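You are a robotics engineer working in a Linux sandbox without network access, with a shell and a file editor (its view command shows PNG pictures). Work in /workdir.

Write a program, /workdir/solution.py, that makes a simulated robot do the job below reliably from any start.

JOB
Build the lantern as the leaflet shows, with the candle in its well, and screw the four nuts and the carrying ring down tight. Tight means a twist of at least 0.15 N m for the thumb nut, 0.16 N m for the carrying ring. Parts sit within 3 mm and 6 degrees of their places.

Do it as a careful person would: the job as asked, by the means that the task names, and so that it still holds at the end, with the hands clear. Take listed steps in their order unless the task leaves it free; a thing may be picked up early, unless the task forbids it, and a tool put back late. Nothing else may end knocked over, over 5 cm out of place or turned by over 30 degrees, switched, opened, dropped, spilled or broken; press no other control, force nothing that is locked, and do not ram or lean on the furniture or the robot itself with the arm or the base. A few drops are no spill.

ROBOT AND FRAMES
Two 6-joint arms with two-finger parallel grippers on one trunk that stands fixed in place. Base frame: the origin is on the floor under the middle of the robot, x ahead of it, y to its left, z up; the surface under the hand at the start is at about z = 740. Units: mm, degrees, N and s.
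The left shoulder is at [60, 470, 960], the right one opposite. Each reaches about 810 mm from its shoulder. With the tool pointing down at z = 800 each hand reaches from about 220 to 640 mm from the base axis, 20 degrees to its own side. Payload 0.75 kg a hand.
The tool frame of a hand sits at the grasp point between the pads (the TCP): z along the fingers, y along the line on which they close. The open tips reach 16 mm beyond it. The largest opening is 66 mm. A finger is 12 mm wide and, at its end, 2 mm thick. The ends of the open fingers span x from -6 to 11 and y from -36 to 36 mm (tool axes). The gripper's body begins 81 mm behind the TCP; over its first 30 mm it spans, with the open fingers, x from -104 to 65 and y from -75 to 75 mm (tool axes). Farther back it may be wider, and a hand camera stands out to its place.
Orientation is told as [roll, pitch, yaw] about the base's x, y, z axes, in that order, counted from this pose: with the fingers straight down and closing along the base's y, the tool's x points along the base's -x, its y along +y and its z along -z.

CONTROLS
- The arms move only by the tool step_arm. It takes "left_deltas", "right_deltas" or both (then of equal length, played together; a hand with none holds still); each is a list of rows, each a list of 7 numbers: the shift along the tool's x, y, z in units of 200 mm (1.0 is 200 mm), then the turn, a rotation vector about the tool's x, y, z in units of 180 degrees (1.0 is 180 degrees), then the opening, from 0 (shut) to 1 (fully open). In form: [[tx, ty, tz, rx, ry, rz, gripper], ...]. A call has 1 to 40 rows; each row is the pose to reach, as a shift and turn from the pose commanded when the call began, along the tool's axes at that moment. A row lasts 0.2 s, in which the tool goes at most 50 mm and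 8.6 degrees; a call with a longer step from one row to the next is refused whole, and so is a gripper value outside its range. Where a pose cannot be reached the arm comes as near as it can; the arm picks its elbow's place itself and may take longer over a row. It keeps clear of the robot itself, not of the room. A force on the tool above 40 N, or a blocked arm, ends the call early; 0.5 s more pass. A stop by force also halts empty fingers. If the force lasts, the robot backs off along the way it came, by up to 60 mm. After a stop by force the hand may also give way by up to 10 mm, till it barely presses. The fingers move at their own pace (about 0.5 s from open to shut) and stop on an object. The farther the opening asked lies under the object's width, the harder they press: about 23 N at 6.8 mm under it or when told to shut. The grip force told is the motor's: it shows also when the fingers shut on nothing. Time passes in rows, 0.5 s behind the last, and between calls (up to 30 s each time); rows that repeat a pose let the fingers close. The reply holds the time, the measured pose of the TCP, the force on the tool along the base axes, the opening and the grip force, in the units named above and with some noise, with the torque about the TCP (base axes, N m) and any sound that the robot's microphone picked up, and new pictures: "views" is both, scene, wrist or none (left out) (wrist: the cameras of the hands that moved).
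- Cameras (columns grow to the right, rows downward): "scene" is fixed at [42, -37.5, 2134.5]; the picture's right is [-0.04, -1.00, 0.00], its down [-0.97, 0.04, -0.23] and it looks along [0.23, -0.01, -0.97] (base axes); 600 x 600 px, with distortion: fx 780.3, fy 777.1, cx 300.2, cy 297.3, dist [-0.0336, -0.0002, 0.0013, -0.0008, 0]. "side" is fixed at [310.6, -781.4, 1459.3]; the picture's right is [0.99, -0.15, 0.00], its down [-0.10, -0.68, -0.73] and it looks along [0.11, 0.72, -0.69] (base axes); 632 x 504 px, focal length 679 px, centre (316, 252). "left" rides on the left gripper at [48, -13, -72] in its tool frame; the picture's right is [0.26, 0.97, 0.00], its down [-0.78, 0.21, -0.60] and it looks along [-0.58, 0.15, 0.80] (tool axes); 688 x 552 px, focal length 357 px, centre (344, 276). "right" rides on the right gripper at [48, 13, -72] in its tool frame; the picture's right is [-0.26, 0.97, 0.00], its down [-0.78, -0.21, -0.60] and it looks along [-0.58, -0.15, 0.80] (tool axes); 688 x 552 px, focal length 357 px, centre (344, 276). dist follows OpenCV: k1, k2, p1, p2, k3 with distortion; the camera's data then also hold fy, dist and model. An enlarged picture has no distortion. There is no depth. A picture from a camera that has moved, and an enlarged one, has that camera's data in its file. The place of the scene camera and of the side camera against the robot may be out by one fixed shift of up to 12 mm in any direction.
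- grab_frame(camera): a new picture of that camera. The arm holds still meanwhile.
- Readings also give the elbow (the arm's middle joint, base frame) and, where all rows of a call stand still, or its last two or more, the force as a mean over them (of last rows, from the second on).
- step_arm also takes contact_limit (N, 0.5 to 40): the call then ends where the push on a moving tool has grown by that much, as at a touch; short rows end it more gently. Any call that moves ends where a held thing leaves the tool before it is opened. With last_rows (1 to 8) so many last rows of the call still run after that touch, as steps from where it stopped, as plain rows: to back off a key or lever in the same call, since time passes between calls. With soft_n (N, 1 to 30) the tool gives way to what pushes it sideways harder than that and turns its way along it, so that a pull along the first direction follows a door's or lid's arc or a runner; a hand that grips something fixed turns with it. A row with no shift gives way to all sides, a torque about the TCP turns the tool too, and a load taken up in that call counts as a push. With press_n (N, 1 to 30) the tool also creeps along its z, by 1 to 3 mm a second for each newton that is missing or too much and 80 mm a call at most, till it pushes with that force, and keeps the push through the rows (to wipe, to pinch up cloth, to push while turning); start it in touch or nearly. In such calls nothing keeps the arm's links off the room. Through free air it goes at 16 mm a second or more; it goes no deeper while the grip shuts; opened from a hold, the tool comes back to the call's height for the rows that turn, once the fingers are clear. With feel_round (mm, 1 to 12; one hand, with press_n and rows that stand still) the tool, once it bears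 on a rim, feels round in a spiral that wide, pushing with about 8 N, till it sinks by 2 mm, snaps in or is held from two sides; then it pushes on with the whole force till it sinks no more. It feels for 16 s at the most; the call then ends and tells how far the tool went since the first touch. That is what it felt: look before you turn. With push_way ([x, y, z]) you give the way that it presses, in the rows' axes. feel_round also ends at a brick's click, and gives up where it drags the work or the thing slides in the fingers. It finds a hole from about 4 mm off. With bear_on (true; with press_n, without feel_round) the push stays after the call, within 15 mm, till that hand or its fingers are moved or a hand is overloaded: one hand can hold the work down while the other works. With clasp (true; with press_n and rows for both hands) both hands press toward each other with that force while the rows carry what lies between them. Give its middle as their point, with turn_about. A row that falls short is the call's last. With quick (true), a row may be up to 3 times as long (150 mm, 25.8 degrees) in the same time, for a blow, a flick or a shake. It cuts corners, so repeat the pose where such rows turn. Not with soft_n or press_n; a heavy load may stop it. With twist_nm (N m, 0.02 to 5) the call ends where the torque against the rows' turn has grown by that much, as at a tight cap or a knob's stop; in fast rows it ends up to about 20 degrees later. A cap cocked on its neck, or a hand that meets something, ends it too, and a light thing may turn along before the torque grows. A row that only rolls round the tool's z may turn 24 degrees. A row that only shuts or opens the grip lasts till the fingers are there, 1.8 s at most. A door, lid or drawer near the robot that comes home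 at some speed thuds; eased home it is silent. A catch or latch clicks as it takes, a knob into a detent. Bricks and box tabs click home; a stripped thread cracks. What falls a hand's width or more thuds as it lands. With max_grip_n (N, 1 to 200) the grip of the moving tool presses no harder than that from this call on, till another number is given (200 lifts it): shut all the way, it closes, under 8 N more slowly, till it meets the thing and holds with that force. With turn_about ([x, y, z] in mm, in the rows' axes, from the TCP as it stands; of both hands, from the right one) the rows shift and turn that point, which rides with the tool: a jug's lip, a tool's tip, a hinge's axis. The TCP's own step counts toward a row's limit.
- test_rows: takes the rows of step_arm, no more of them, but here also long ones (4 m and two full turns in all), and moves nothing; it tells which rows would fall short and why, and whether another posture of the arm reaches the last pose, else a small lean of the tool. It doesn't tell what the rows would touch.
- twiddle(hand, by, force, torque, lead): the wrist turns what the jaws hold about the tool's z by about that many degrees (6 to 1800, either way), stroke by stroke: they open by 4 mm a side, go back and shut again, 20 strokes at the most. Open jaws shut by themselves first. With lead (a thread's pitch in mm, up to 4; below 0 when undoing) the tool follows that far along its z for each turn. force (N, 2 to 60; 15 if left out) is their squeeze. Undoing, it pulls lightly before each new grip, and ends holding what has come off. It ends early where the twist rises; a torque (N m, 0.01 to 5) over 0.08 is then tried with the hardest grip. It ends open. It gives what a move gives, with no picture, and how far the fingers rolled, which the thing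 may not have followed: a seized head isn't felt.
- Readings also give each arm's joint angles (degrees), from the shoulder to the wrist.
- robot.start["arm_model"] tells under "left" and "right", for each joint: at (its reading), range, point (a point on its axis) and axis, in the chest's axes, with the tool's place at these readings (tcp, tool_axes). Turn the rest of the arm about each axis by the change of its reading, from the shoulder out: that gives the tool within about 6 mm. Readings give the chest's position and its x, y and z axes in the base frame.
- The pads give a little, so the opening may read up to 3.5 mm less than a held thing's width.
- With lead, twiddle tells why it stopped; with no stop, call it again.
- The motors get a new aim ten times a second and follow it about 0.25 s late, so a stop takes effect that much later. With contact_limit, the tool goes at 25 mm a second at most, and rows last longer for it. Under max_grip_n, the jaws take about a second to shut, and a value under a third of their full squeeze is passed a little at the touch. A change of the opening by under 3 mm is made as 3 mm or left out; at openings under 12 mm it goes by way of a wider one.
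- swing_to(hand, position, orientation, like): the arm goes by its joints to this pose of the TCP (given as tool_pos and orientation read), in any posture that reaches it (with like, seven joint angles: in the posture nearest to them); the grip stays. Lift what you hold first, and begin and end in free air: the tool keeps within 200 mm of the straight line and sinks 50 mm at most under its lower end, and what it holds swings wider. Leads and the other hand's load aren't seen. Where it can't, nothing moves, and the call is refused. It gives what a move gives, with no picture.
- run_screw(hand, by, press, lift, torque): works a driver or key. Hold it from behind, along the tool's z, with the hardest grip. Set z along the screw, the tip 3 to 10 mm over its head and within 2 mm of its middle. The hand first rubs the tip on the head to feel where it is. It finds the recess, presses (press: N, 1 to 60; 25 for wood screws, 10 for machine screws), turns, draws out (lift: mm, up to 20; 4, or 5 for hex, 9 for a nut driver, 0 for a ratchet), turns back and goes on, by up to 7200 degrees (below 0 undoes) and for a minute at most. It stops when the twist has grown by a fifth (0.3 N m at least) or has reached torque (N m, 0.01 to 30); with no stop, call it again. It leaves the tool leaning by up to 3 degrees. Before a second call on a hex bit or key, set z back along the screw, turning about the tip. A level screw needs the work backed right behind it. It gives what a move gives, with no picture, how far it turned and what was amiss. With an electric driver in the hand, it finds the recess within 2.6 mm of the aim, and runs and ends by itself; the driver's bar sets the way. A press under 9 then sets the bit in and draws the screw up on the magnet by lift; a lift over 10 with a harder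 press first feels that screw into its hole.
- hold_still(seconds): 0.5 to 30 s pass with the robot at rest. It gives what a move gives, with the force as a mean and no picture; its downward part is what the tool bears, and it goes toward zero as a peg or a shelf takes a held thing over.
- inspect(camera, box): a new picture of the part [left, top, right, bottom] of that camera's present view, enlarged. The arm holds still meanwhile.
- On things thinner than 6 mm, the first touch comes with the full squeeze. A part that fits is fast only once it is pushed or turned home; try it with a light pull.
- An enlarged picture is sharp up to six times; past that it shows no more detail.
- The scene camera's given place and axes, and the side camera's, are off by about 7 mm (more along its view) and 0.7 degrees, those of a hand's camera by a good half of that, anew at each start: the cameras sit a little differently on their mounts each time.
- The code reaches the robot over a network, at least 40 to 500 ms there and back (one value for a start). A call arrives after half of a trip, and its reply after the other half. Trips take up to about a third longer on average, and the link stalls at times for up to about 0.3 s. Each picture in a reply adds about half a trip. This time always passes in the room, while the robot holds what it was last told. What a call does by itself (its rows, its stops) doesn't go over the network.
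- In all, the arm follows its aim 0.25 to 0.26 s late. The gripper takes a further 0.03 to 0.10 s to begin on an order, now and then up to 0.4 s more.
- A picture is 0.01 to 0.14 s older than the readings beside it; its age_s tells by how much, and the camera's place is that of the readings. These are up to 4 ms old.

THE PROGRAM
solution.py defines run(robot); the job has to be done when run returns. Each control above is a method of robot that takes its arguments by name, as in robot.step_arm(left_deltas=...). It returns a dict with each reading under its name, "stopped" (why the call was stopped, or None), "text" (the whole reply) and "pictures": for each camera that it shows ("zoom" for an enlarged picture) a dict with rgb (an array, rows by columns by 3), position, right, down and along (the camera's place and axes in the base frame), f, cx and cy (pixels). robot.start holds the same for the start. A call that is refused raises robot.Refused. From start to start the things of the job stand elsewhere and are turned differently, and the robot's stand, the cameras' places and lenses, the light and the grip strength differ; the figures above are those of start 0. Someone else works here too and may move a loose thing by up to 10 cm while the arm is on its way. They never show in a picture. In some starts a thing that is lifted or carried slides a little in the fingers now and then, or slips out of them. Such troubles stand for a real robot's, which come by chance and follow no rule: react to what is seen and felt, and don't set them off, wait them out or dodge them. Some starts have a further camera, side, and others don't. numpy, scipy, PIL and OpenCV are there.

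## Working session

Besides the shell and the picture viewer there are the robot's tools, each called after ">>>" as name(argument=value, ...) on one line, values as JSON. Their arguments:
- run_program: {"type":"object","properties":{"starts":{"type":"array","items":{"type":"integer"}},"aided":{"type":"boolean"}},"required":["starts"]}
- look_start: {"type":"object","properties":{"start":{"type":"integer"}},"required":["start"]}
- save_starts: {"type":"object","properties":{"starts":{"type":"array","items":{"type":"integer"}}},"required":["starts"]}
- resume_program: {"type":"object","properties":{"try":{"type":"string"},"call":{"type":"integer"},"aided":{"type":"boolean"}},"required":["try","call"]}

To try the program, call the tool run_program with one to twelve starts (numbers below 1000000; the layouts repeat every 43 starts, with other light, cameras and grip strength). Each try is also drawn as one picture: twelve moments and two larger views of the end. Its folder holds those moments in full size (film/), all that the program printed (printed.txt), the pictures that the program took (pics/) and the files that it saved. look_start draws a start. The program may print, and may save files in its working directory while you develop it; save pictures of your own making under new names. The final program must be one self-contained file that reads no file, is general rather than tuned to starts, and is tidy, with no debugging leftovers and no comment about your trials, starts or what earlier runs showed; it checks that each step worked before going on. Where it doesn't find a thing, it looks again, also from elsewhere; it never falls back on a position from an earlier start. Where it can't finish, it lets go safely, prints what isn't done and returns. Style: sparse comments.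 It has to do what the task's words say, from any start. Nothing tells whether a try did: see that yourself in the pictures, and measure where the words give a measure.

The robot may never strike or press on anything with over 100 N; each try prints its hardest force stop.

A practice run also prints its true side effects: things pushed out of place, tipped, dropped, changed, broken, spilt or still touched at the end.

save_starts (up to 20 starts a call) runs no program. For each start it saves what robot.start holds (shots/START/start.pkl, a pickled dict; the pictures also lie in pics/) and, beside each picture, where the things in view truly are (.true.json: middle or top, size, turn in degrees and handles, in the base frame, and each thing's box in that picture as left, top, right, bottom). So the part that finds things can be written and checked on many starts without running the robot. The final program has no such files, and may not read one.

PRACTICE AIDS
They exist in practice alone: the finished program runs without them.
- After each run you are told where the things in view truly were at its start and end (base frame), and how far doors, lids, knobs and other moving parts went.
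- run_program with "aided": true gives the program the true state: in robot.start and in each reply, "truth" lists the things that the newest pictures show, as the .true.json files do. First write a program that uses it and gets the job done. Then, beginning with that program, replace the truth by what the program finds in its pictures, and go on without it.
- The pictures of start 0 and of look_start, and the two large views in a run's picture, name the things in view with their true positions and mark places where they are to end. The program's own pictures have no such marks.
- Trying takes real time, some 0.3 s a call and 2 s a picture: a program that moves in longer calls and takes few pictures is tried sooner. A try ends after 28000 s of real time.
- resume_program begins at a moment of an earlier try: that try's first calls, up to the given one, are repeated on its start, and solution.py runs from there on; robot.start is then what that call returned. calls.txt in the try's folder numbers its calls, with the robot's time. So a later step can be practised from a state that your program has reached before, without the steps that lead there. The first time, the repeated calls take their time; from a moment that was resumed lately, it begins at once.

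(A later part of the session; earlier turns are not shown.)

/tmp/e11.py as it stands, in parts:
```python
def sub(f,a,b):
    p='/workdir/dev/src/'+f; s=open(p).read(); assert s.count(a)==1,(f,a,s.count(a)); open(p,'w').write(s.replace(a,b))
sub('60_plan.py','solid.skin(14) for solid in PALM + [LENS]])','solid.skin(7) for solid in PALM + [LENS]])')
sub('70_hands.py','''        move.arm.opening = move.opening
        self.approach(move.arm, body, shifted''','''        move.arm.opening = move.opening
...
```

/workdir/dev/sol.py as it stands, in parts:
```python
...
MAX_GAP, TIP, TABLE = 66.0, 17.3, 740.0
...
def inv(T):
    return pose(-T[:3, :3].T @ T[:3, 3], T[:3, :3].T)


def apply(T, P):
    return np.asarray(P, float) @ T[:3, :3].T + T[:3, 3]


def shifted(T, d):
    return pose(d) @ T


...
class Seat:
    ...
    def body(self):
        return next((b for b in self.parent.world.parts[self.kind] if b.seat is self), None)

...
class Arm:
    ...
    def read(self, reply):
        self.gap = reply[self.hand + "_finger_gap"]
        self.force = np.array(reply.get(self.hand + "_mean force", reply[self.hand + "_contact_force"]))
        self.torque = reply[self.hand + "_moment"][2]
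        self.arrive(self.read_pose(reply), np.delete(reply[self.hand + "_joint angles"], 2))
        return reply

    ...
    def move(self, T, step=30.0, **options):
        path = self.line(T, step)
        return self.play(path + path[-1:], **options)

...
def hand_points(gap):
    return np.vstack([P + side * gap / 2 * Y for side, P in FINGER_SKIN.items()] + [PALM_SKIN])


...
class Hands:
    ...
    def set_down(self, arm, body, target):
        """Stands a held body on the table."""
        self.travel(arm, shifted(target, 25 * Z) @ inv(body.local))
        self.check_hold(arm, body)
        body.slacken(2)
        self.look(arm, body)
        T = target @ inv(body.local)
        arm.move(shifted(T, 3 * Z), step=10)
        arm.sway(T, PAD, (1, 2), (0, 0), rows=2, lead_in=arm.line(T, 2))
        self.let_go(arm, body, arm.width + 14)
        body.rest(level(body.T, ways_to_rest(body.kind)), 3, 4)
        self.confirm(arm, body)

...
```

>>> run_program(starts=[128,72,90], aided=true)

```text
start 128: the program ran to its end; ended at 201 s after 123 calls; force stops 0; side effects: none; picture: runs/045_start128/film.png
truly, at the start (base frame, mm): lantern base middle [390.0, 2.0, 819.0], turned -94.0 degrees; grooved corner post middle [460.0, -130.0, 810.0], turned -90.0 degrees; lantern pane middle [380.0, 200.0, 803.0], turned -90.0 degrees; grooved corner post middle [530.0, -130.0, 810.0], turned 0.0 degrees; lantern pane middle [430.0, 200.0, 803.0], turned -90.0 degrees; grooved corner post middle [460.0, -200.0, 810.0], turned 0.0 degrees; lantern pane middle [480.0, 200.0, 803.0], turned -90.0 degrees; grooved corner post middle [530.0, -200.0, 810.0], turned 90.0 degrees; lantern pane middle [530.0, 200.0, 803.0], turned -90.0 degrees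; flameless pillar candle middle [433.0, 414.0, 778.0], turned 160.0 degrees; lantern roof middle [435.0, -328.0, 774.0], turned -88.0 degrees; copper cowl middle [275.0, 171.0, 748.0], turned -63.0 degrees; thumb nut middle [340.0, 120.0, 746.0], turned -11.0 degrees; thumb nut middle [286.0, -335.0, 746.0], turned -134.0 degrees; thumb nut middle [542.0, 80.0, 746.0], turned 152.0 degrees; thumb nut middle [229.0, -253.0, 746.0], turned 105.0 degrees
truly, at the end (base frame, mm): lantern base middle [289.0, -20.0, 819.0], turned -91.0 degrees; grooved corner post middle [460.0, -130.0, 810.0], turned -90.0 degrees; lantern pane middle [380.0, 200.0, 803.0], turned -90.0 degrees; grooved corner post middle [530.0, -130.0, 810.0], turned 0.0 degrees; lantern pane middle [430.0, 200.0, 803.0], turned -90.0 degrees; grooved corner post middle [460.0, -200.0, 810.0], turned 0.0 degrees; lantern pane middle [480.0, 200.0, 803.0], turned -90.0 degrees; grooved corner post middle [530.0, -200.0, 810.0], turned 90.0 degrees; lantern pane middle [530.0, 200.0, 803.0], turned -90.0 degrees; flameless pillar candle middle [433.0, 414.0, 778.0], turned 160.0 degrees; lantern roof middle [435.0, -328.0, 774.0], turned -88.0 degrees; copper cowl middle [275.0, 171.0, 748.0], turned -63.0 degrees; thumb nut middle [340.0, 120.0, 746.0], turned -11.0 degrees; thumb nut middle [286.0, -335.0, 746.0], turned -134.0 degrees; thumb nut middle [542.0, 80.0, 746.0], turned 152.0 degrees; thumb nut middle [229.0, -253.0, 746.0], turned 105.0 degrees
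stopped
refit 40 [ 0.1 -0.2 -0.1  0.1 -0.8 13.6]
 squared [-0.   0.  -0.   0.1  0.1  0.1]
refit -55 [ 0.  -0.  -0.   0.  -0.   0.2]
 squared [-0.   0.  -0.   0.   0.1  0. ]
put back at [ 294. -134.  749.] True 98 
T the ring has moved
refit 40 [   0.     0.     0.     0.    -0.  -179.9]
 squared [  -0.     0.1    0.    -0.1    0.1 -179.9]
refit -55 [  0.   -0.1   0.1  -0.    0.9 179.1]
 squared [   0.     0.1    0.    -0.1   -0.  -179.9]
put back at [ 299. -141.  748.] True 100 
Not done: a post is not in its place; a post is not in its place; a post is not in its place; a post is not in its place; a candle is not in its place; a pane is not in its place; a pane is not in its place; a pane is not in its place; a pane is not in its place; a roof is not in its place; a cowl is not in its place; a nut is not in its place; a nut is not in its place; a nut is not in its place; a nut is not in its place; a ring is not in its place

start 72: the program ran to its end; ended at 266 s after 143 calls; force stops 0; side effects: none; picture: runs/045_start72/film.png
truly, at the start (base frame, mm): lantern base middle [457.0, -74.0, 819.0], turned -4.0 degrees; grooved corner post middle [510.0, -230.0, 810.0], turned -90.0 degrees; lantern pane middle [430.0, 100.0, 803.0], turned -90.0 degrees; grooved corner post middle [580.0, -230.0, 810.0], turned 0.0 degrees; lantern pane middle [480.0, 100.0, 803.0], turned -90.0 degrees; grooved corner post middle [510.0, -300.0, 810.0], turned 0.0 degrees; lantern pane middle [530.0, 100.0, 803.0], turned -90.0 degrees; grooved corner post middle [580.0, -300.0, 810.0], turned 90.0 degrees; lantern pane middle [580.0, 100.0, 803.0], turned -90.0 degrees; flameless pillar candle middle [383.0, 306.0, 778.0], turned -162.0 degrees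; lantern roof middle [521.0, -454.0, 774.0], turned -153.0 degrees; copper cowl middle [568.0, 227.0, 748.0], turned 166.0 degrees; thumb nut middle [345.0, -45.0, 746.0], turned 140.0 degrees; thumb nut middle [330.0, -255.0, 746.0], turned 82.0 degrees; thumb nut middle [410.0, -253.0, 746.0], turned -75.0 degrees; thumb nut middle [314.0, -159.0, 746.0], turned -19.0 degrees
truly, at the end (base frame, mm): lantern base middle [325.0, -76.0, 819.0], turned 1.0 degrees; grooved corner post middle [510.0, -230.0, 810.0], turned -90.0 degrees; lantern pane middle [430.0, 100.0, 803.0], turned -90.0 degrees; grooved corner post middle [580.0, -230.0, 810.0], turned 0.0 degrees; lantern pane middle [480.0, 100.0, 803.0], turned -90.0 degrees; grooved corner post middle [510.0, -300.0, 810.0], turned 0.0 degrees; lantern pane middle [530.0, 100.0, 803.0], turned -90.0 degrees; grooved corner post middle [580.0, -300.0, 810.0], turned 90.0 degrees; lantern pane middle [580.0, 100.0, 803.0], turned -90.0 degrees; flameless pillar candle middle [383.0, 306.0, 778.0], turned -162.0 degrees; lantern roof middle [521.0, -454.0, 774.0], turned -153.0 degrees; copper cowl middle [568.0, 227.0, 748.0], turned 166.0 degrees; thumb nut middle [372.0, -254.0, 746.0], turned 142.0 degrees; thumb nut middle [330.0, -255.0, 746.0], turned 82.0 degrees; thumb nut middle [410.0, -253.0, 746.0], turned -75.0 degrees; thumb nut middle [348.0, -315.0, 746.0], turned -47.0 degrees
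stopped
refit 40 [  -0.    -0.     0.    -0.2   -0.1 -179.4]
 squared [  -0.    -0.     0.    -0.2   -0.1 -179.3]
refit -55 [  -0.    -0.     0.    -0.2   -0.1 -179.5]
 squared [  -0.     0.     0.    -0.3   -0.2 -179.3]
put back at [ 326. -200.  749.] True 100 
T the arm was stopped on its way
ferry
#140 t259 trouble in ferry: the ring has moved
T the ring has moved
Not done: a post is not in its place; a post is not in its place; a post is not in its place; a post is not in its place; a candle is not in its place; a pane is not in its place; a pane is not in its place; a pane is not in its place; a pane is not in its place; a roof is not in its place; a cowl is not in its place; a nut is not in its place; a nut is not in its place; a nut is not in its place; a nut is not in its place; a ring is not in its place

start 90: the program ran to its end; ended at 332 s after 175 calls; force stops 1, the hardest at 45 N; side effects: none; picture: runs/045_start90/film.png
truly, at the start (base frame, mm): lantern base middle [471.0, 46.0, 819.0], turned -103.0 degrees; grooved corner post middle [510.0, -130.0, 810.0], turned -90.0 degrees; lantern pane middle [430.0, 200.0, 803.0], turned -90.0 degrees; grooved corner post middle [580.0, -130.0, 810.0], turned 0.0 degrees; lantern pane middle [480.0, 200.0, 803.0], turned -90.0 degrees; grooved corner post middle [510.0, -200.0, 810.0], turned 0.0 degrees; lantern pane middle [530.0, 200.0, 803.0], turned -90.0 degrees; grooved corner post middle [580.0, -200.0, 810.0], turned 90.0 degrees; lantern pane middle [580.0, 200.0, 803.0], turned -90.0 degrees; flameless pillar candle middle [325.0, 113.0, 778.0], turned -75.0 degrees; lantern roof middle [546.0, -322.0, 774.0], turned 169.0 degrees; copper cowl middle [501.0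, 366.0, 748.0], turned 105.0 degrees; thumb nut middle [357.0, -293.0, 746.0], turned -114.0 degrees; thumb nut middle [357.0, -91.0, 746.0], turned 64.0 degrees; thumb nut middle [588.0, -12.0, 746.0], turned -159.0 degrees; thumb nut middle [292.0, -140.0, 746.0], turned 89.0 degrees
truly, at the end (base frame, mm): lantern base middle [316.0, -24.0, 819.0], turned -93.0 degrees; grooved corner post middle [510.0, -130.0, 810.0], turned -90.0 degrees; lantern pane middle [430.0, 200.0, 803.0], turned -90.0 degrees; grooved corner post middle [580.0, -130.0, 810.0], turned 0.0 degrees; lantern pane middle [480.0, 200.0, 803.0], turned -90.0 degrees; grooved corner post middle [510.0, -200.0, 810.0], turned 0.0 degrees; lantern pane middle [530.0, 200.0, 803.0], turned -90.0 degrees; grooved corner post middle [580.0, -200.0, 810.0], turned 90.0 degrees; lantern pane middle [580.0, 200.0, 803.0], turned -90.0 degrees; flameless pillar candle middle [292.0, 240.0, 778.0], turned -71.0 degrees; lantern roof middle [546.0, -322.0, 774.0], turned 169.0 degrees; copper cowl middle [501.0, 366.0, 748.0], turned 105.0 degrees; thumb nut middle [357.0, -293.0, 746.0], turned -114.0 degrees; thumb nut middle [302.0, -200.0, 746.0], turned 52.0 degrees; thumb nut middle [588.0, -12.0, 746.0], turned -159.0 degrees; thumb nut middle [292.0, -140.0, 746.0], turned 89.0 degrees
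#61 t107 trouble in ferry: the ring has moved
stopped
refit 40 [ -0.   -0.   -0.   -0.1  -0.2 179.8]
 squared [ -0.    0.    0.    0.   -0.1 180. ]
refit -55 [  0.   -0.1  -0.1  -0.2  -0.1 179.8]
 squared [ -0.   -0.   -0.   -0.   -0.1 179.9]
put back at [357. 112. 749.] True 99 
T the ring has moved
refit 40 [ 0.4 -1.1 -0.9  0.6 -0.3  7.2]
 squared [ 0.1  0.  -0.   0.1 -0.2  0.1]
refit -55 [ 0.   0.1  0.   0.1 -0.1 -0.4]
 squared [ 0.1  0.2  0.   0.3 -0.2 -0.1]
put back at [314. 107. 749.] True 99 
Not done: a post is not in its place; a post is not in its place; a post is not in its place; a post is not in its place; a candle is not in its place; a pane is not in its place; a pane is not in its place; a pane is not in its place; a pane is not in its place; a roof is not in its place; a cowl is not in its place; a nut is not in its place; a nut is not in its place; a nut is not in its place; a nut is not in its place; a ring is not in its place
```

```bash
cd /workdir; cp dev/final_v10.py solution.py
```

```text
(no output)
```

```bash
cd /workdir; grep -n "passed its limit" -B16 -A6 runs/045_start90/log.txt | cut -c1-220; echo ------; grep -n "stopped in" -B8 -A14 runs/045_start72/log.txt | cut -c1-220; grep -n "the ring has moved" -B8 runs/045_start128/log.txt runs/045_start72/log.txt| cut -c1-200; grep -n "> recover" -A14 runs/045_start128/log.txt | head -40 | cut -c1-200
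```

```text
77-#74 [114] R  3r [-7.7, -1.4, -37.0, 0.0, -1.4, 0.4, 34.5] -> t128.4 [305.1, -188.8, 784.3] [-1.9, -3.2, 35.6] F[-0.1, 0.6, -1.7] M[0.11, -0.07, -0.04] gap 34.4 g0.0
78-      LOOK r v75 nut:0.83/54 | at [296.8, -195.0, 746.5] y0 true [302.0, -200.0, 746.0] z740.0 y52 t0
79-  > ferry ring
80-    PLAN ring left cost 2.7 tilt 9/11 camz -0.03 w24 spot [-1.0, -4.0, 7.0] to [274.0, 140.0, 754.0]
81-#76 [119] R  25r [396.0, -289.9, -349.8, 10.5, 2.1, 54.9, 34.5] -> t137.1 [128.0, -660.7, 1118.7] [-6.5, -6.4, -19.7] F[1.0, -1.4, 0.8] M[-0.08, 0.0, -0.03] gap 34.4 g0.1
82-#77 [122] L  32r [89.7, -669.1, 238.6, 15.6, -13.0, 105.4, 48.0] -> t144.2 [294.8, 43.3, 791.1] [5.4, -8.7, -87.3] F[0.0, 0.0, 2.2] M[0.03, 0.03, 0.01] gap 47.7 g0.0
83-    LOOK l v78 base:1.00/22 roof:0.75/75 ring:0.88/120 | at [293.9, 38.1, 749.7] y19 
84-#79 [127] L  3r [4.2, 2.8, 25.3, 0.6, -1.0, -1.0, 48.0] -> t145.9 [300.4, 45.8, 765.4] [4.7, -9.2, -86.2] F[-0.4, 0.1, 0.9] M[0.03, 0.01, -0.01] gap 47.7 g0.0
85-#80 [128] L  3r [-3.1, -3.4, 2.6, -0.1, -0.6, 0.4, 48.0] -> t147.2 [299.0, 42.0, 762.7] [4.8, -10.0, -86.5] F[-0.2, -0.1, 0.8] M[0.07, 0.02, -0.03] gap 47.7 g0.0
86-#81 [128] L  2r [0.0, 0.0, 0.0, 0.0, 0.0, 0.0, 0.0] -> t148.5 [298.4, 42.4, 762.0] [4.9, -9.9, -86.4] F[-0.02, 0.33, 1.26] M[-0.06, -0.05, -0.04] gap 21.5 g32.8
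87-#82 [129] L  3r [-10.9, 5.2, -32.8, -0.6, -1.3, -0.1, 0.0] -> t149.8 [296.9, 43.3, 779.8] [4.7, -9.6, -86.3] F[1.1, -0.7, -1.7] M[-0.04, -0.04, 0.01] gap 21.5 g32.7
88-    > set_down left ring 
89-#83 [130] L  17r [95.6, -1.3, -11.2, 4.8, 0.5, -93.3, 0.0] -> t153.8 [292.2, 132.4, 790.0] [-14.3, -1.3, 6.9] F[-0.9, -0.3, 0.5] M[0.07, 0.04, -0.05] gap 21.5 g33.0
90-      LOOK l v84 base:0.94/18 ring:0.78/78 | at [297.7, 140.0, 777.8] y104 
91-#85 [136] L  4r [-6.1, 15.7, 24.1, 11.2, 0.1, -5.0, 0.0] -> t155.9 [302.7, 136.1, 770.9] [-26.9, -0.5, 11.3] F[-0.8, 1.8, 20.1] M[2.16, -0.04, 0.09] gap 21.5 g32.8
92-#86 [137] L  10r [5.0, 9.1, 7.4, -1.2, 0.5, -0.4, 0.0] -> t158.7 [304.1, 135.0, 772.8] [-27.9, -0.7, 11.6] F[-1.3, 1.3, 10.8] M[1.22, -0.04, 0.17] gap 21.5 g32.6
93:      ! stopped in row 10 (left hand): the force on the tool passed its limit at 45 N (the readings are from after the stop); the commanded pose is now the measured one
94-#87 [140] L  1r [0.0, 0.0, 0.0, 0.0, 0.0, 0.0, 0.0] -> t159.5 [304.2, 134.7, 773.0] [-27.9, -0.8, 11.5] F[-0.34, 0.83, 9.43] M[0.98, -0.03, 0.05] gap 21.5 g32.6
95-#88 [141] L  2r [0.0, 0.0, 0.0, 0.0, 0.0, 0.0, 38.0] -> t160.8 [304.1, 135.5, 772.6] [-27.7, -0.7, 11.6] F[-0.29, 0.64, 1.99] M[0.01, -0.01, -0.03] gap 38.5 g0.1
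96-#89 [142] L  4r [-0.7, -24.3, -35.2, 1.4, 0.1, 0.2, 38.0] -> t162.3 [302.2, 134.9, 805.1] [-27.6, 0.0, 11.5] F[0.3, -0.6, -1.6] M[-0.02, -0.03, 0.02] gap 38.5 g0.2
97-      LOOK l v90 base:0.95/92 ring:0.82/119 | at [303.4, 131.2, 749.2] y110 
98-  > move_base
99-#91 [145] L  17r [-221.2, -124.9, -56.7, -3.6, 13.3, -71.4, 27.5] -> t167.5 [537.8, 91.8, 929.3] [-1.2, 35.0, 79.4] F[-0.5, 0.1, 2.4] M[-0.01, 0.05, -0.08] gap 27.4 g0.1
------
130-PLAN ring right cost 11.4 tilt 22/78 camz 0.98 w24 spot [2.0, -4.0, 5.0] to [325.0, -75.0, 955.0]
131-#122 [190] R  26r [10.9, 542.3, 272.9, -31.3, -13.3, -100.7, 48.0] -> t218.0 [325.7, -188.2, 786.7] [2.1, -20.5, 84.0] F[0.3, 1.1, 0.7] M[-0.02, 0.07, 0.04] gap 47.4 g0.0
132-LOOK r v123 base:0.91/175 ring:0.93/111 | at [323.9, -200.8, 749.2] y-23 
133-#124 [194] R  3r [5.9, 0.1, 22.7, 5.4, -1.7, 0.4, 48.0] -> t219.9 [325.3, -186.9, 761.7] [-2.8, -22.3, 83.4] F[1.2, -0.9, 1.0] M[-0.01, 0.07, 0.06] gap 47.4 g0.1
134-#125 [194] R  2r [-5.1, -2.9, 1.8, 0.5, -0.6, -0.2, 48.0] -> t221.0 [324.9, -185.1, 761.6] [-3.0, -22.6, 83.4] F[-0.8, -1.9, 0.6] M[0.04, 0.08, 0.02] gap 47.4 g0.0
135-#126 [195] R  2r [0.0, 0.0, 0.0, 0.0, 0.0, 0.0, 0.0] -> t222.3 [325.1, -184.1, 761.6] [-3.2, -22.7, 83.6] F[-1.22, -0.93, 1.77] M[-0.03, -0.03, 0.02] gap 21.5 g33.2
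136-#127 [196] R  3r [-13.6, -3.0, -27.8, 0.6, -0.8, -0.2, 0.0] -> t223.7 [324.8, -184.1, 783.8] [-3.1, -22.6, 83.3] F[1.2, 0.8, -3.1] M[0.03, -0.07, -0.03] gap 21.5 g33.5
137-#128 [197] R  25r [-171.6, 17.5, -109.4, 31.0, 88.2, -59.8, 0.0] -> t225.5 [325.5, -185.4, 906.3] [-3.1, -21.9, 83.1] F[0.1, 0.1, -1.8] M[0.07, -0.04, -0.03] gap 0.0 g25.9
138:      ! stopped in row 4 (right hand): the held thing left the tool; the commanded pose is now the measured one
139-> recover
140-  > free_hands
141-#129 [199] R  1r [0.0, 0.0, 0.0, 0.0, 0.0, 0.0, 0.0] -> t226.4 [325.7, -185.4, 906.5] [-3.2, -21.9, 83.2] F[0.05, -0.19, 0.25] M[-0.05, 0.1, 0.01] gap 0.0 g25.8
142-#130 [199] R  2r [0.0, 0.0, 0.0, 0.0, 0.0, 0.0, 12.0] -> t227.7 [325.7, -185.4, 906.5] [-3.2, -21.9, 83.2] F[0.24, -0.13, 0.15] M[-0.04, 0.06, 0.03] gap 11.8 g0.1
143-#131 [200] R  5r [-21.0, -4.3, -51.9, 0.7, -0.4, -0.1, 12.0] -> t229.4 [324.9, -186.2, 954.0] [-3.0, -21.5, 83.2] F[-0.3, 0.9, -3.0] M[0.07, -0.02, -0.06] gap 11.8 g0.0
144-#132 [201] R  21r [394.5, 121.2, -342.2, 28.4, 21.3, 98.5, 12.0] -> t234.4 [126.9, -657.2, 1116.6] [-6.4, -6.8, -19.6] F[1.3, -0.8, 1.2] M[-0.06, -0.09, -0.02] gap 11.8 g0.1
145-> search 
146-  IDENTIFY ring True [331.0, -175.0, 748.0] lean 104 v136 ring:0.90/132 
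147-  DISCOVER ring True [331.0, -175.0, 748.0] ring:0.90/132
148-  > examine ring
149-#137 [214] R  19r [19.0, 475.2, 61.6, -8.7, 2.4, -64.6, 66.0] -> t247.5 [277.9, -218.1, 997.8] [-1.0, 0.9, 44.2] F[0.2, 0.6, 2.0] M[-0.04, 0.08, 0.01] gap 65.9 g0.0
150-    LOOK r v138 base:0.91/287 roof:0.99/106
151-    IDENTIFY ring True [332.0, -174.0, 748.0] lean 104 v138 ring:0.86/108 
152-> ferry ring
runs/045_start72/log.txt-148-  > examine ring
runs/045_start72/log.txt-149-#137 [214] R  19r [19.0, 475.2, 61.6, -8.7, 2.4, -64.6, 66.0] -> t247.5 [277.9, -218.1, 997.8] [-1.0, 0.9, 44.2] F[0.2, 0.6, 2.0] M[-0.04, 0.08, 0.01] gap 65.9 g0.0
runs/045_start72/log.txt-150-    LOOK r v138 base:0.91/287 roof:0.99/106
runs/045_start72/log.txt-151-    IDENTIFY ring True [332.0, -174.0, 748.0] lean 104 v138 ring:0.86/108 
runs/045_start72/log.txt-152-> ferry ring
runs/045_start72/log.txt-153-  PLAN ring right cost 4.3 tilt 12/12 camz 0.21 w6 spot [-15.0, -0.0, 26.0] to [372.0, -345.0, 754.0]
runs/045_start72/log.txt-154-#139 [225] R  21r [-53.1, -5.4, 205.5, -13.5, 8.2, 124.7, 19.0] -> t259.1 [319.8, -189.5, 794.2] [-0.9, 11.3, -80.9] F[0.5, 0.7, 0.7] M[-0.06, 0.1, 0.04] gap 19.2 g0.0
runs/045_start72/log.txt-155-  LOOK r v140 base:0.84/49 ring:0.81/100 | at [331.0, -175.4, 748.7] y38 
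runs/045_start72/log.txt:156:  TROUBLE the ring has moved
79:> recover
80-  > free_hands
81-    > put_back right ring
82-#80 [118] R  3r [34.8, 0.9, -2.3, -0.1, -0.5, -1.6, 0.0] -> t123.2 [287.2, -18.7, 962.4] [-3.9, 85.8, -35.3] F[0.0, 0.5, -1.8] M[-0.03, -0.03, -0.07] gap 22.8 g32.9
83-      > set_down right ring 
84-#81 [120] R  28r [-194.2, -82.5, -41.9, 90.6, -48.7, -95.4, 0.0] -> t129.4 [295.5, -113.3, 786.4] [-2.5, -0.9, 92.6] F[0.1, -0.4, 0.3] M[-0.12, 0.05, -0.03] gap 22.8 g32.9
85-        LOOK r v82 base:0.94/69 board:0.79/14! ring:0.94/99 | at [296.5, -136.3, 777.6] y0 
86-#83 [126] R  4r [-2.6, 4.4, 22.8, 0.3, 0.7, 0.2, 0.0] -> t131.1 [292.9, -112.7, 762.9] [-2.6, -0.2, 92.0] F[-0.5, -0.4, 1.3] M[-0.06, 0.07, 0.01] gap 22.8 g32.9
87-#84 [127] R  5r [-1.4, -0.3, 3.9, 0.0, -0.1, -0.7, 0.0] -> t132.6 [294.5, -108.9, 760.7] [-2.8, -0.5, 92.7] F[0.2, 0.2, 7.3] M[-0.12, 0.08, 0.02] gap 22.8 g32.5
88-#85 [129] R  1r [-1.9, -1.3, -1.6, 0.2, -0.3, 0.0, 0.0] -> t133.4 [294.5, -108.9, 760.7] [-2.8, -0.5, 92.7] F[-1.9, -1.7, 3.3] M[0.02, -0.01, 0.0] gap 22.8 g33.0
89-#86 [129] R  2r [0.0, 0.0, 0.0, 0.0, 0.0, 0.0, 38.0] -> t134.6 [294.2, -109.3, 760.8] [-2.7, -0.3, 92.7] F[-1.15, -1.72, 1.08] M[0.04, -0.05, -0.01] gap 37.9 g0.0
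90-#87 [130] R  4r [-5.5, -5.2, -44.1, 0.7, -1.1, 0.1, 38.0] -> t135.9 [294.5, -108.3, 793.1] [-2.6, 0.2, 92.6] F[-0.2, 0.9, -1.9] M[0.07, -0.06, 0.01] gap 37.9 g0.0
91-        LOOK r v88 base:0.97/119 ring:0.81/116 | at [294.2, -134.3, 748.6] y-0 
92-#89 [132] R  28r [538.8, 176.6, -337.8, 10.2, 6.6, 112.1, 38.0] -> t142.4 [126.6, -660.4, 1112.8] [-5.6, -6.6, -19.5] F[1.1, -1.3, 0.4] M[-0.08, -0.03, -0.01] gap 37.9 g0.0
93-> search 
--
97:> recover
98-  > free_hands
99-#94 [140] R  28r [465.6, 250.5, -387.7, 21.0, 5.1, 115.8, 48.0] -> t155.7 [127.7, -660.6, 1116.7] [-6.6, -6.4, -19.2] F[0.3, -1.6, 0.8] M[-0.09, -0.02, 0.0] gap 48.0 g0.1
100-> search 
101-PLAN ring right cost 12.9 tilt 22/78 camz 0.98 w24 spot [-2.0, -4.0, 5.0] to [288.0, -17.0, 955.0]
102-#97 [145] R  29r [56.9, 596.9, 255.6, -32.6, -14.5, -111.3, 48.0] -> t162.5 [295.2, -124.3, 786.7] [1.5, -20.4, 94.6] F[1.0, 0.5, 1.9] M[-0.07, 0.06, 0.04] gap 48.0 g0.1
103-LOOK r v98 base:0.95/202 ring:0.91/115 | at [293.7, -134.5, 749.0] y21 
104-#99 [149] R  3r [1.6, 0.4, 23.8, -0.4, -0.8, -0.7, 48.0] -> t164.0 [291.7, -122.5, 761.5] [2.3, -20.7, 94.9] F[-0.7, -1.7, 0.9] M[-0.03, 0.05, 0.04] gap 48.0 g0.1
105-#100 [149] R  3r [-2.7, -2.5, 2.4, 0.4, -0.5, -0.1, 48.0] -> t165.2 [294.3, -117.4, 760.6] [1.9, -21.5, 95.0] F[-1.1, -0.6, 1.8] M[-0.01, 0.05, 0.03] gap 48.0 g0.0
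106-#101 [150] R  2r [2.9, 2.8, -2.2, -0.1, 0.3, 0.2, 48.0] -> t166.1 [294.1, -119.7, 759.3] [1.7, -21.0, 95.1] F[1.2, 0.2, -0.5] M[0.02, 0.02, 0.0] gap 48.0 g0.0
107-#102 [151] R  2r [0.0, 0.0, 0.0, 0.0, 0.0, 0.0, 0.0] -> t167.3 [293.0, -119.6, 759.1] [1.8, -21.1, 95.1] F[1.35, 1.01, 0.0] M[-0.03, 0.06, 0.04] gap 21.4 g33.3
108-#103 [152] R  3r [-11.1, 0.7, -24.4, 0.2, -0.5, -0.2, 0.0] -> t168.4 [292.3, -120.0, 779.7] [1.9, -21.1, 95.1] F[0.8, 1.6, -2.9] M[0.04, -0.09, -0.05] gap 21.4 g33.0
109-#104 [158] R  27r [-153.1, -5.5, -117.0, -58.3, 55.3, 115.3, 0.0] -> t174.4 [292.2, -18.9, 948.3] [-1.5, 75.8, -25.2] F[-3.0, -2.9, -0.2] M[-0.03, -0.07, -0.1] gap 21.4 g32.9
110-LOOK r v105 base:0.96/84 roof:0.00/0! ring:0.83/101 | at [291.3, -17.8, 974.6] y-90 
111-LOOK r v106 base:0.96/84 roof:0.00/0! ring:0.39/98! | at [291.3, -17.8, 974.6] y-50 
--
117:> recover
118-  > free_hands
119-    > put_back right ring
120-#112 [176] R  3r [30.2, -0.0, -7.4, -0.2, -0.5, -1.1, 0.0] -> t181.6 [292.3, -19.1, 967.0] [-3.9, 75.9, -27.4] F[3.5, 2.7, -1.5] M[0.01, 0.01, 0.02] gap 21.4 g33.1
121-      > set_down right ring 
122-#113 [178] R  27r [-198.8, -88.7, 12.0, 75.9, -48.1, -96.1, 0.0] -> t187.6 [294.5, -110.9, 788.3] [-2.5, -1.1, 92.2] F[0.2, 0.7, 0.7] M[0.0, 0.06, 0.01] gap 21.4 g33.0
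123-        LOOK r v114 base:1.00/63 board:0.79/14! ring:0.91/101 | at [295.9, -133.3, 784.2] y-158 
124-#115 [185] R  4r [0.7, 3.4, 23.9, 0.1, 0.2, -0.8, 0.0] -> t189.2 [292.3, -110.8, 764.3] [-2.3, -0.9, 92.5] F[0.3, -0.2, 0.7] M[-0.06, 0.05, -0.01] gap 21.4 g33.1
```

```bash
cd /workdir; python3 - <<'EOF'
exec(open('/tmp/e11.py').read().split("sub('60")[0])
sub('70_hands.py','''        """Stands a held body on the table."""
''','''        """Stands a held body on the table, or as near to it as the fingers allow."""
''')
sub('70_hands.py','''        T = target @ inv(body.local)
        arm.move(shifted(T, 3 * Z), step=10)
''','''        T = target @ inv(body.local)
        T = shifted(T, max(TABLE - 1 - apply(T, hand_points(arm.width + 14))[:, 2].min(), 0) * Z)
        arm.move(shifted(T, 3 * Z), step=10)
''')
EOF
bash dev/build.sh; python3 -m pyflakes dev/sol.py 2>/dev/null; python3 -c "import ast;ast.parse(open('dev/sol.py').read())"; OMP_NUM_THREADS=1 python3 /tmp/t2.py | head -2; OMP_NUM_THREADS=1 python3 dev/dry.py 28 42 7; cp dev/sol.py dev/final_v11.py; rm -rf dev/src_v11; cp -r dev/src dev/src_v11; cp dev/sol.py solution.py; md5sum solution.py; df -h /workdir | tail -1
```

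```text
29 ring: lean55 low0.0 tool0 1.5s | ring: lean65 low0.0 tool0 1.6s | nut: lean0 low0.0 tool7 1.1s | cowl: lean39 low0.0 tool0 2.4s | post: lean0 low0.0 tool31 2.3s | pane: lean99 low0.0 tool0 1.6s | candle: lean0 low0.0 tool16 1.7s | roof: lean68 low0.0 tool0 7.7s
3 ring: lean55 low0.0 tool0 1.7s | ring: lean65 low0.0 tool0 1.7s | nut: lean12 low0.0 tool29 1.8s | cowl: lean15 low0.0 tool0 1.7s | post: lean0 low0.0 tool22 1.7s | pane:slot lean0 low6.0 tool4 1.3s | candle: lean0 low0.0 tool34 2.6s | roof: there is no place to set the roof down
28: B400,-112,75 c8 l16 f-candle pane:r18/31 pane:l9/31 f-pane pane:r19/31 f-pane pane:l10/31 cowl:l7/39 nut:r8/39 nut:r8/39 10s
42: B290,-17,0 c4 l16 6s
7: f-ring B380,98,0 c10 l36 post:r9/39 post:r9/39 f-post post:l15/31 f-candle roof:r8/31 nut:r7/31 nut:l8/31 12s
8df6cbc5e696aa82ed166a90b00b233e  solution.py
/dev/vda        252G   20G   62G  25% /
```

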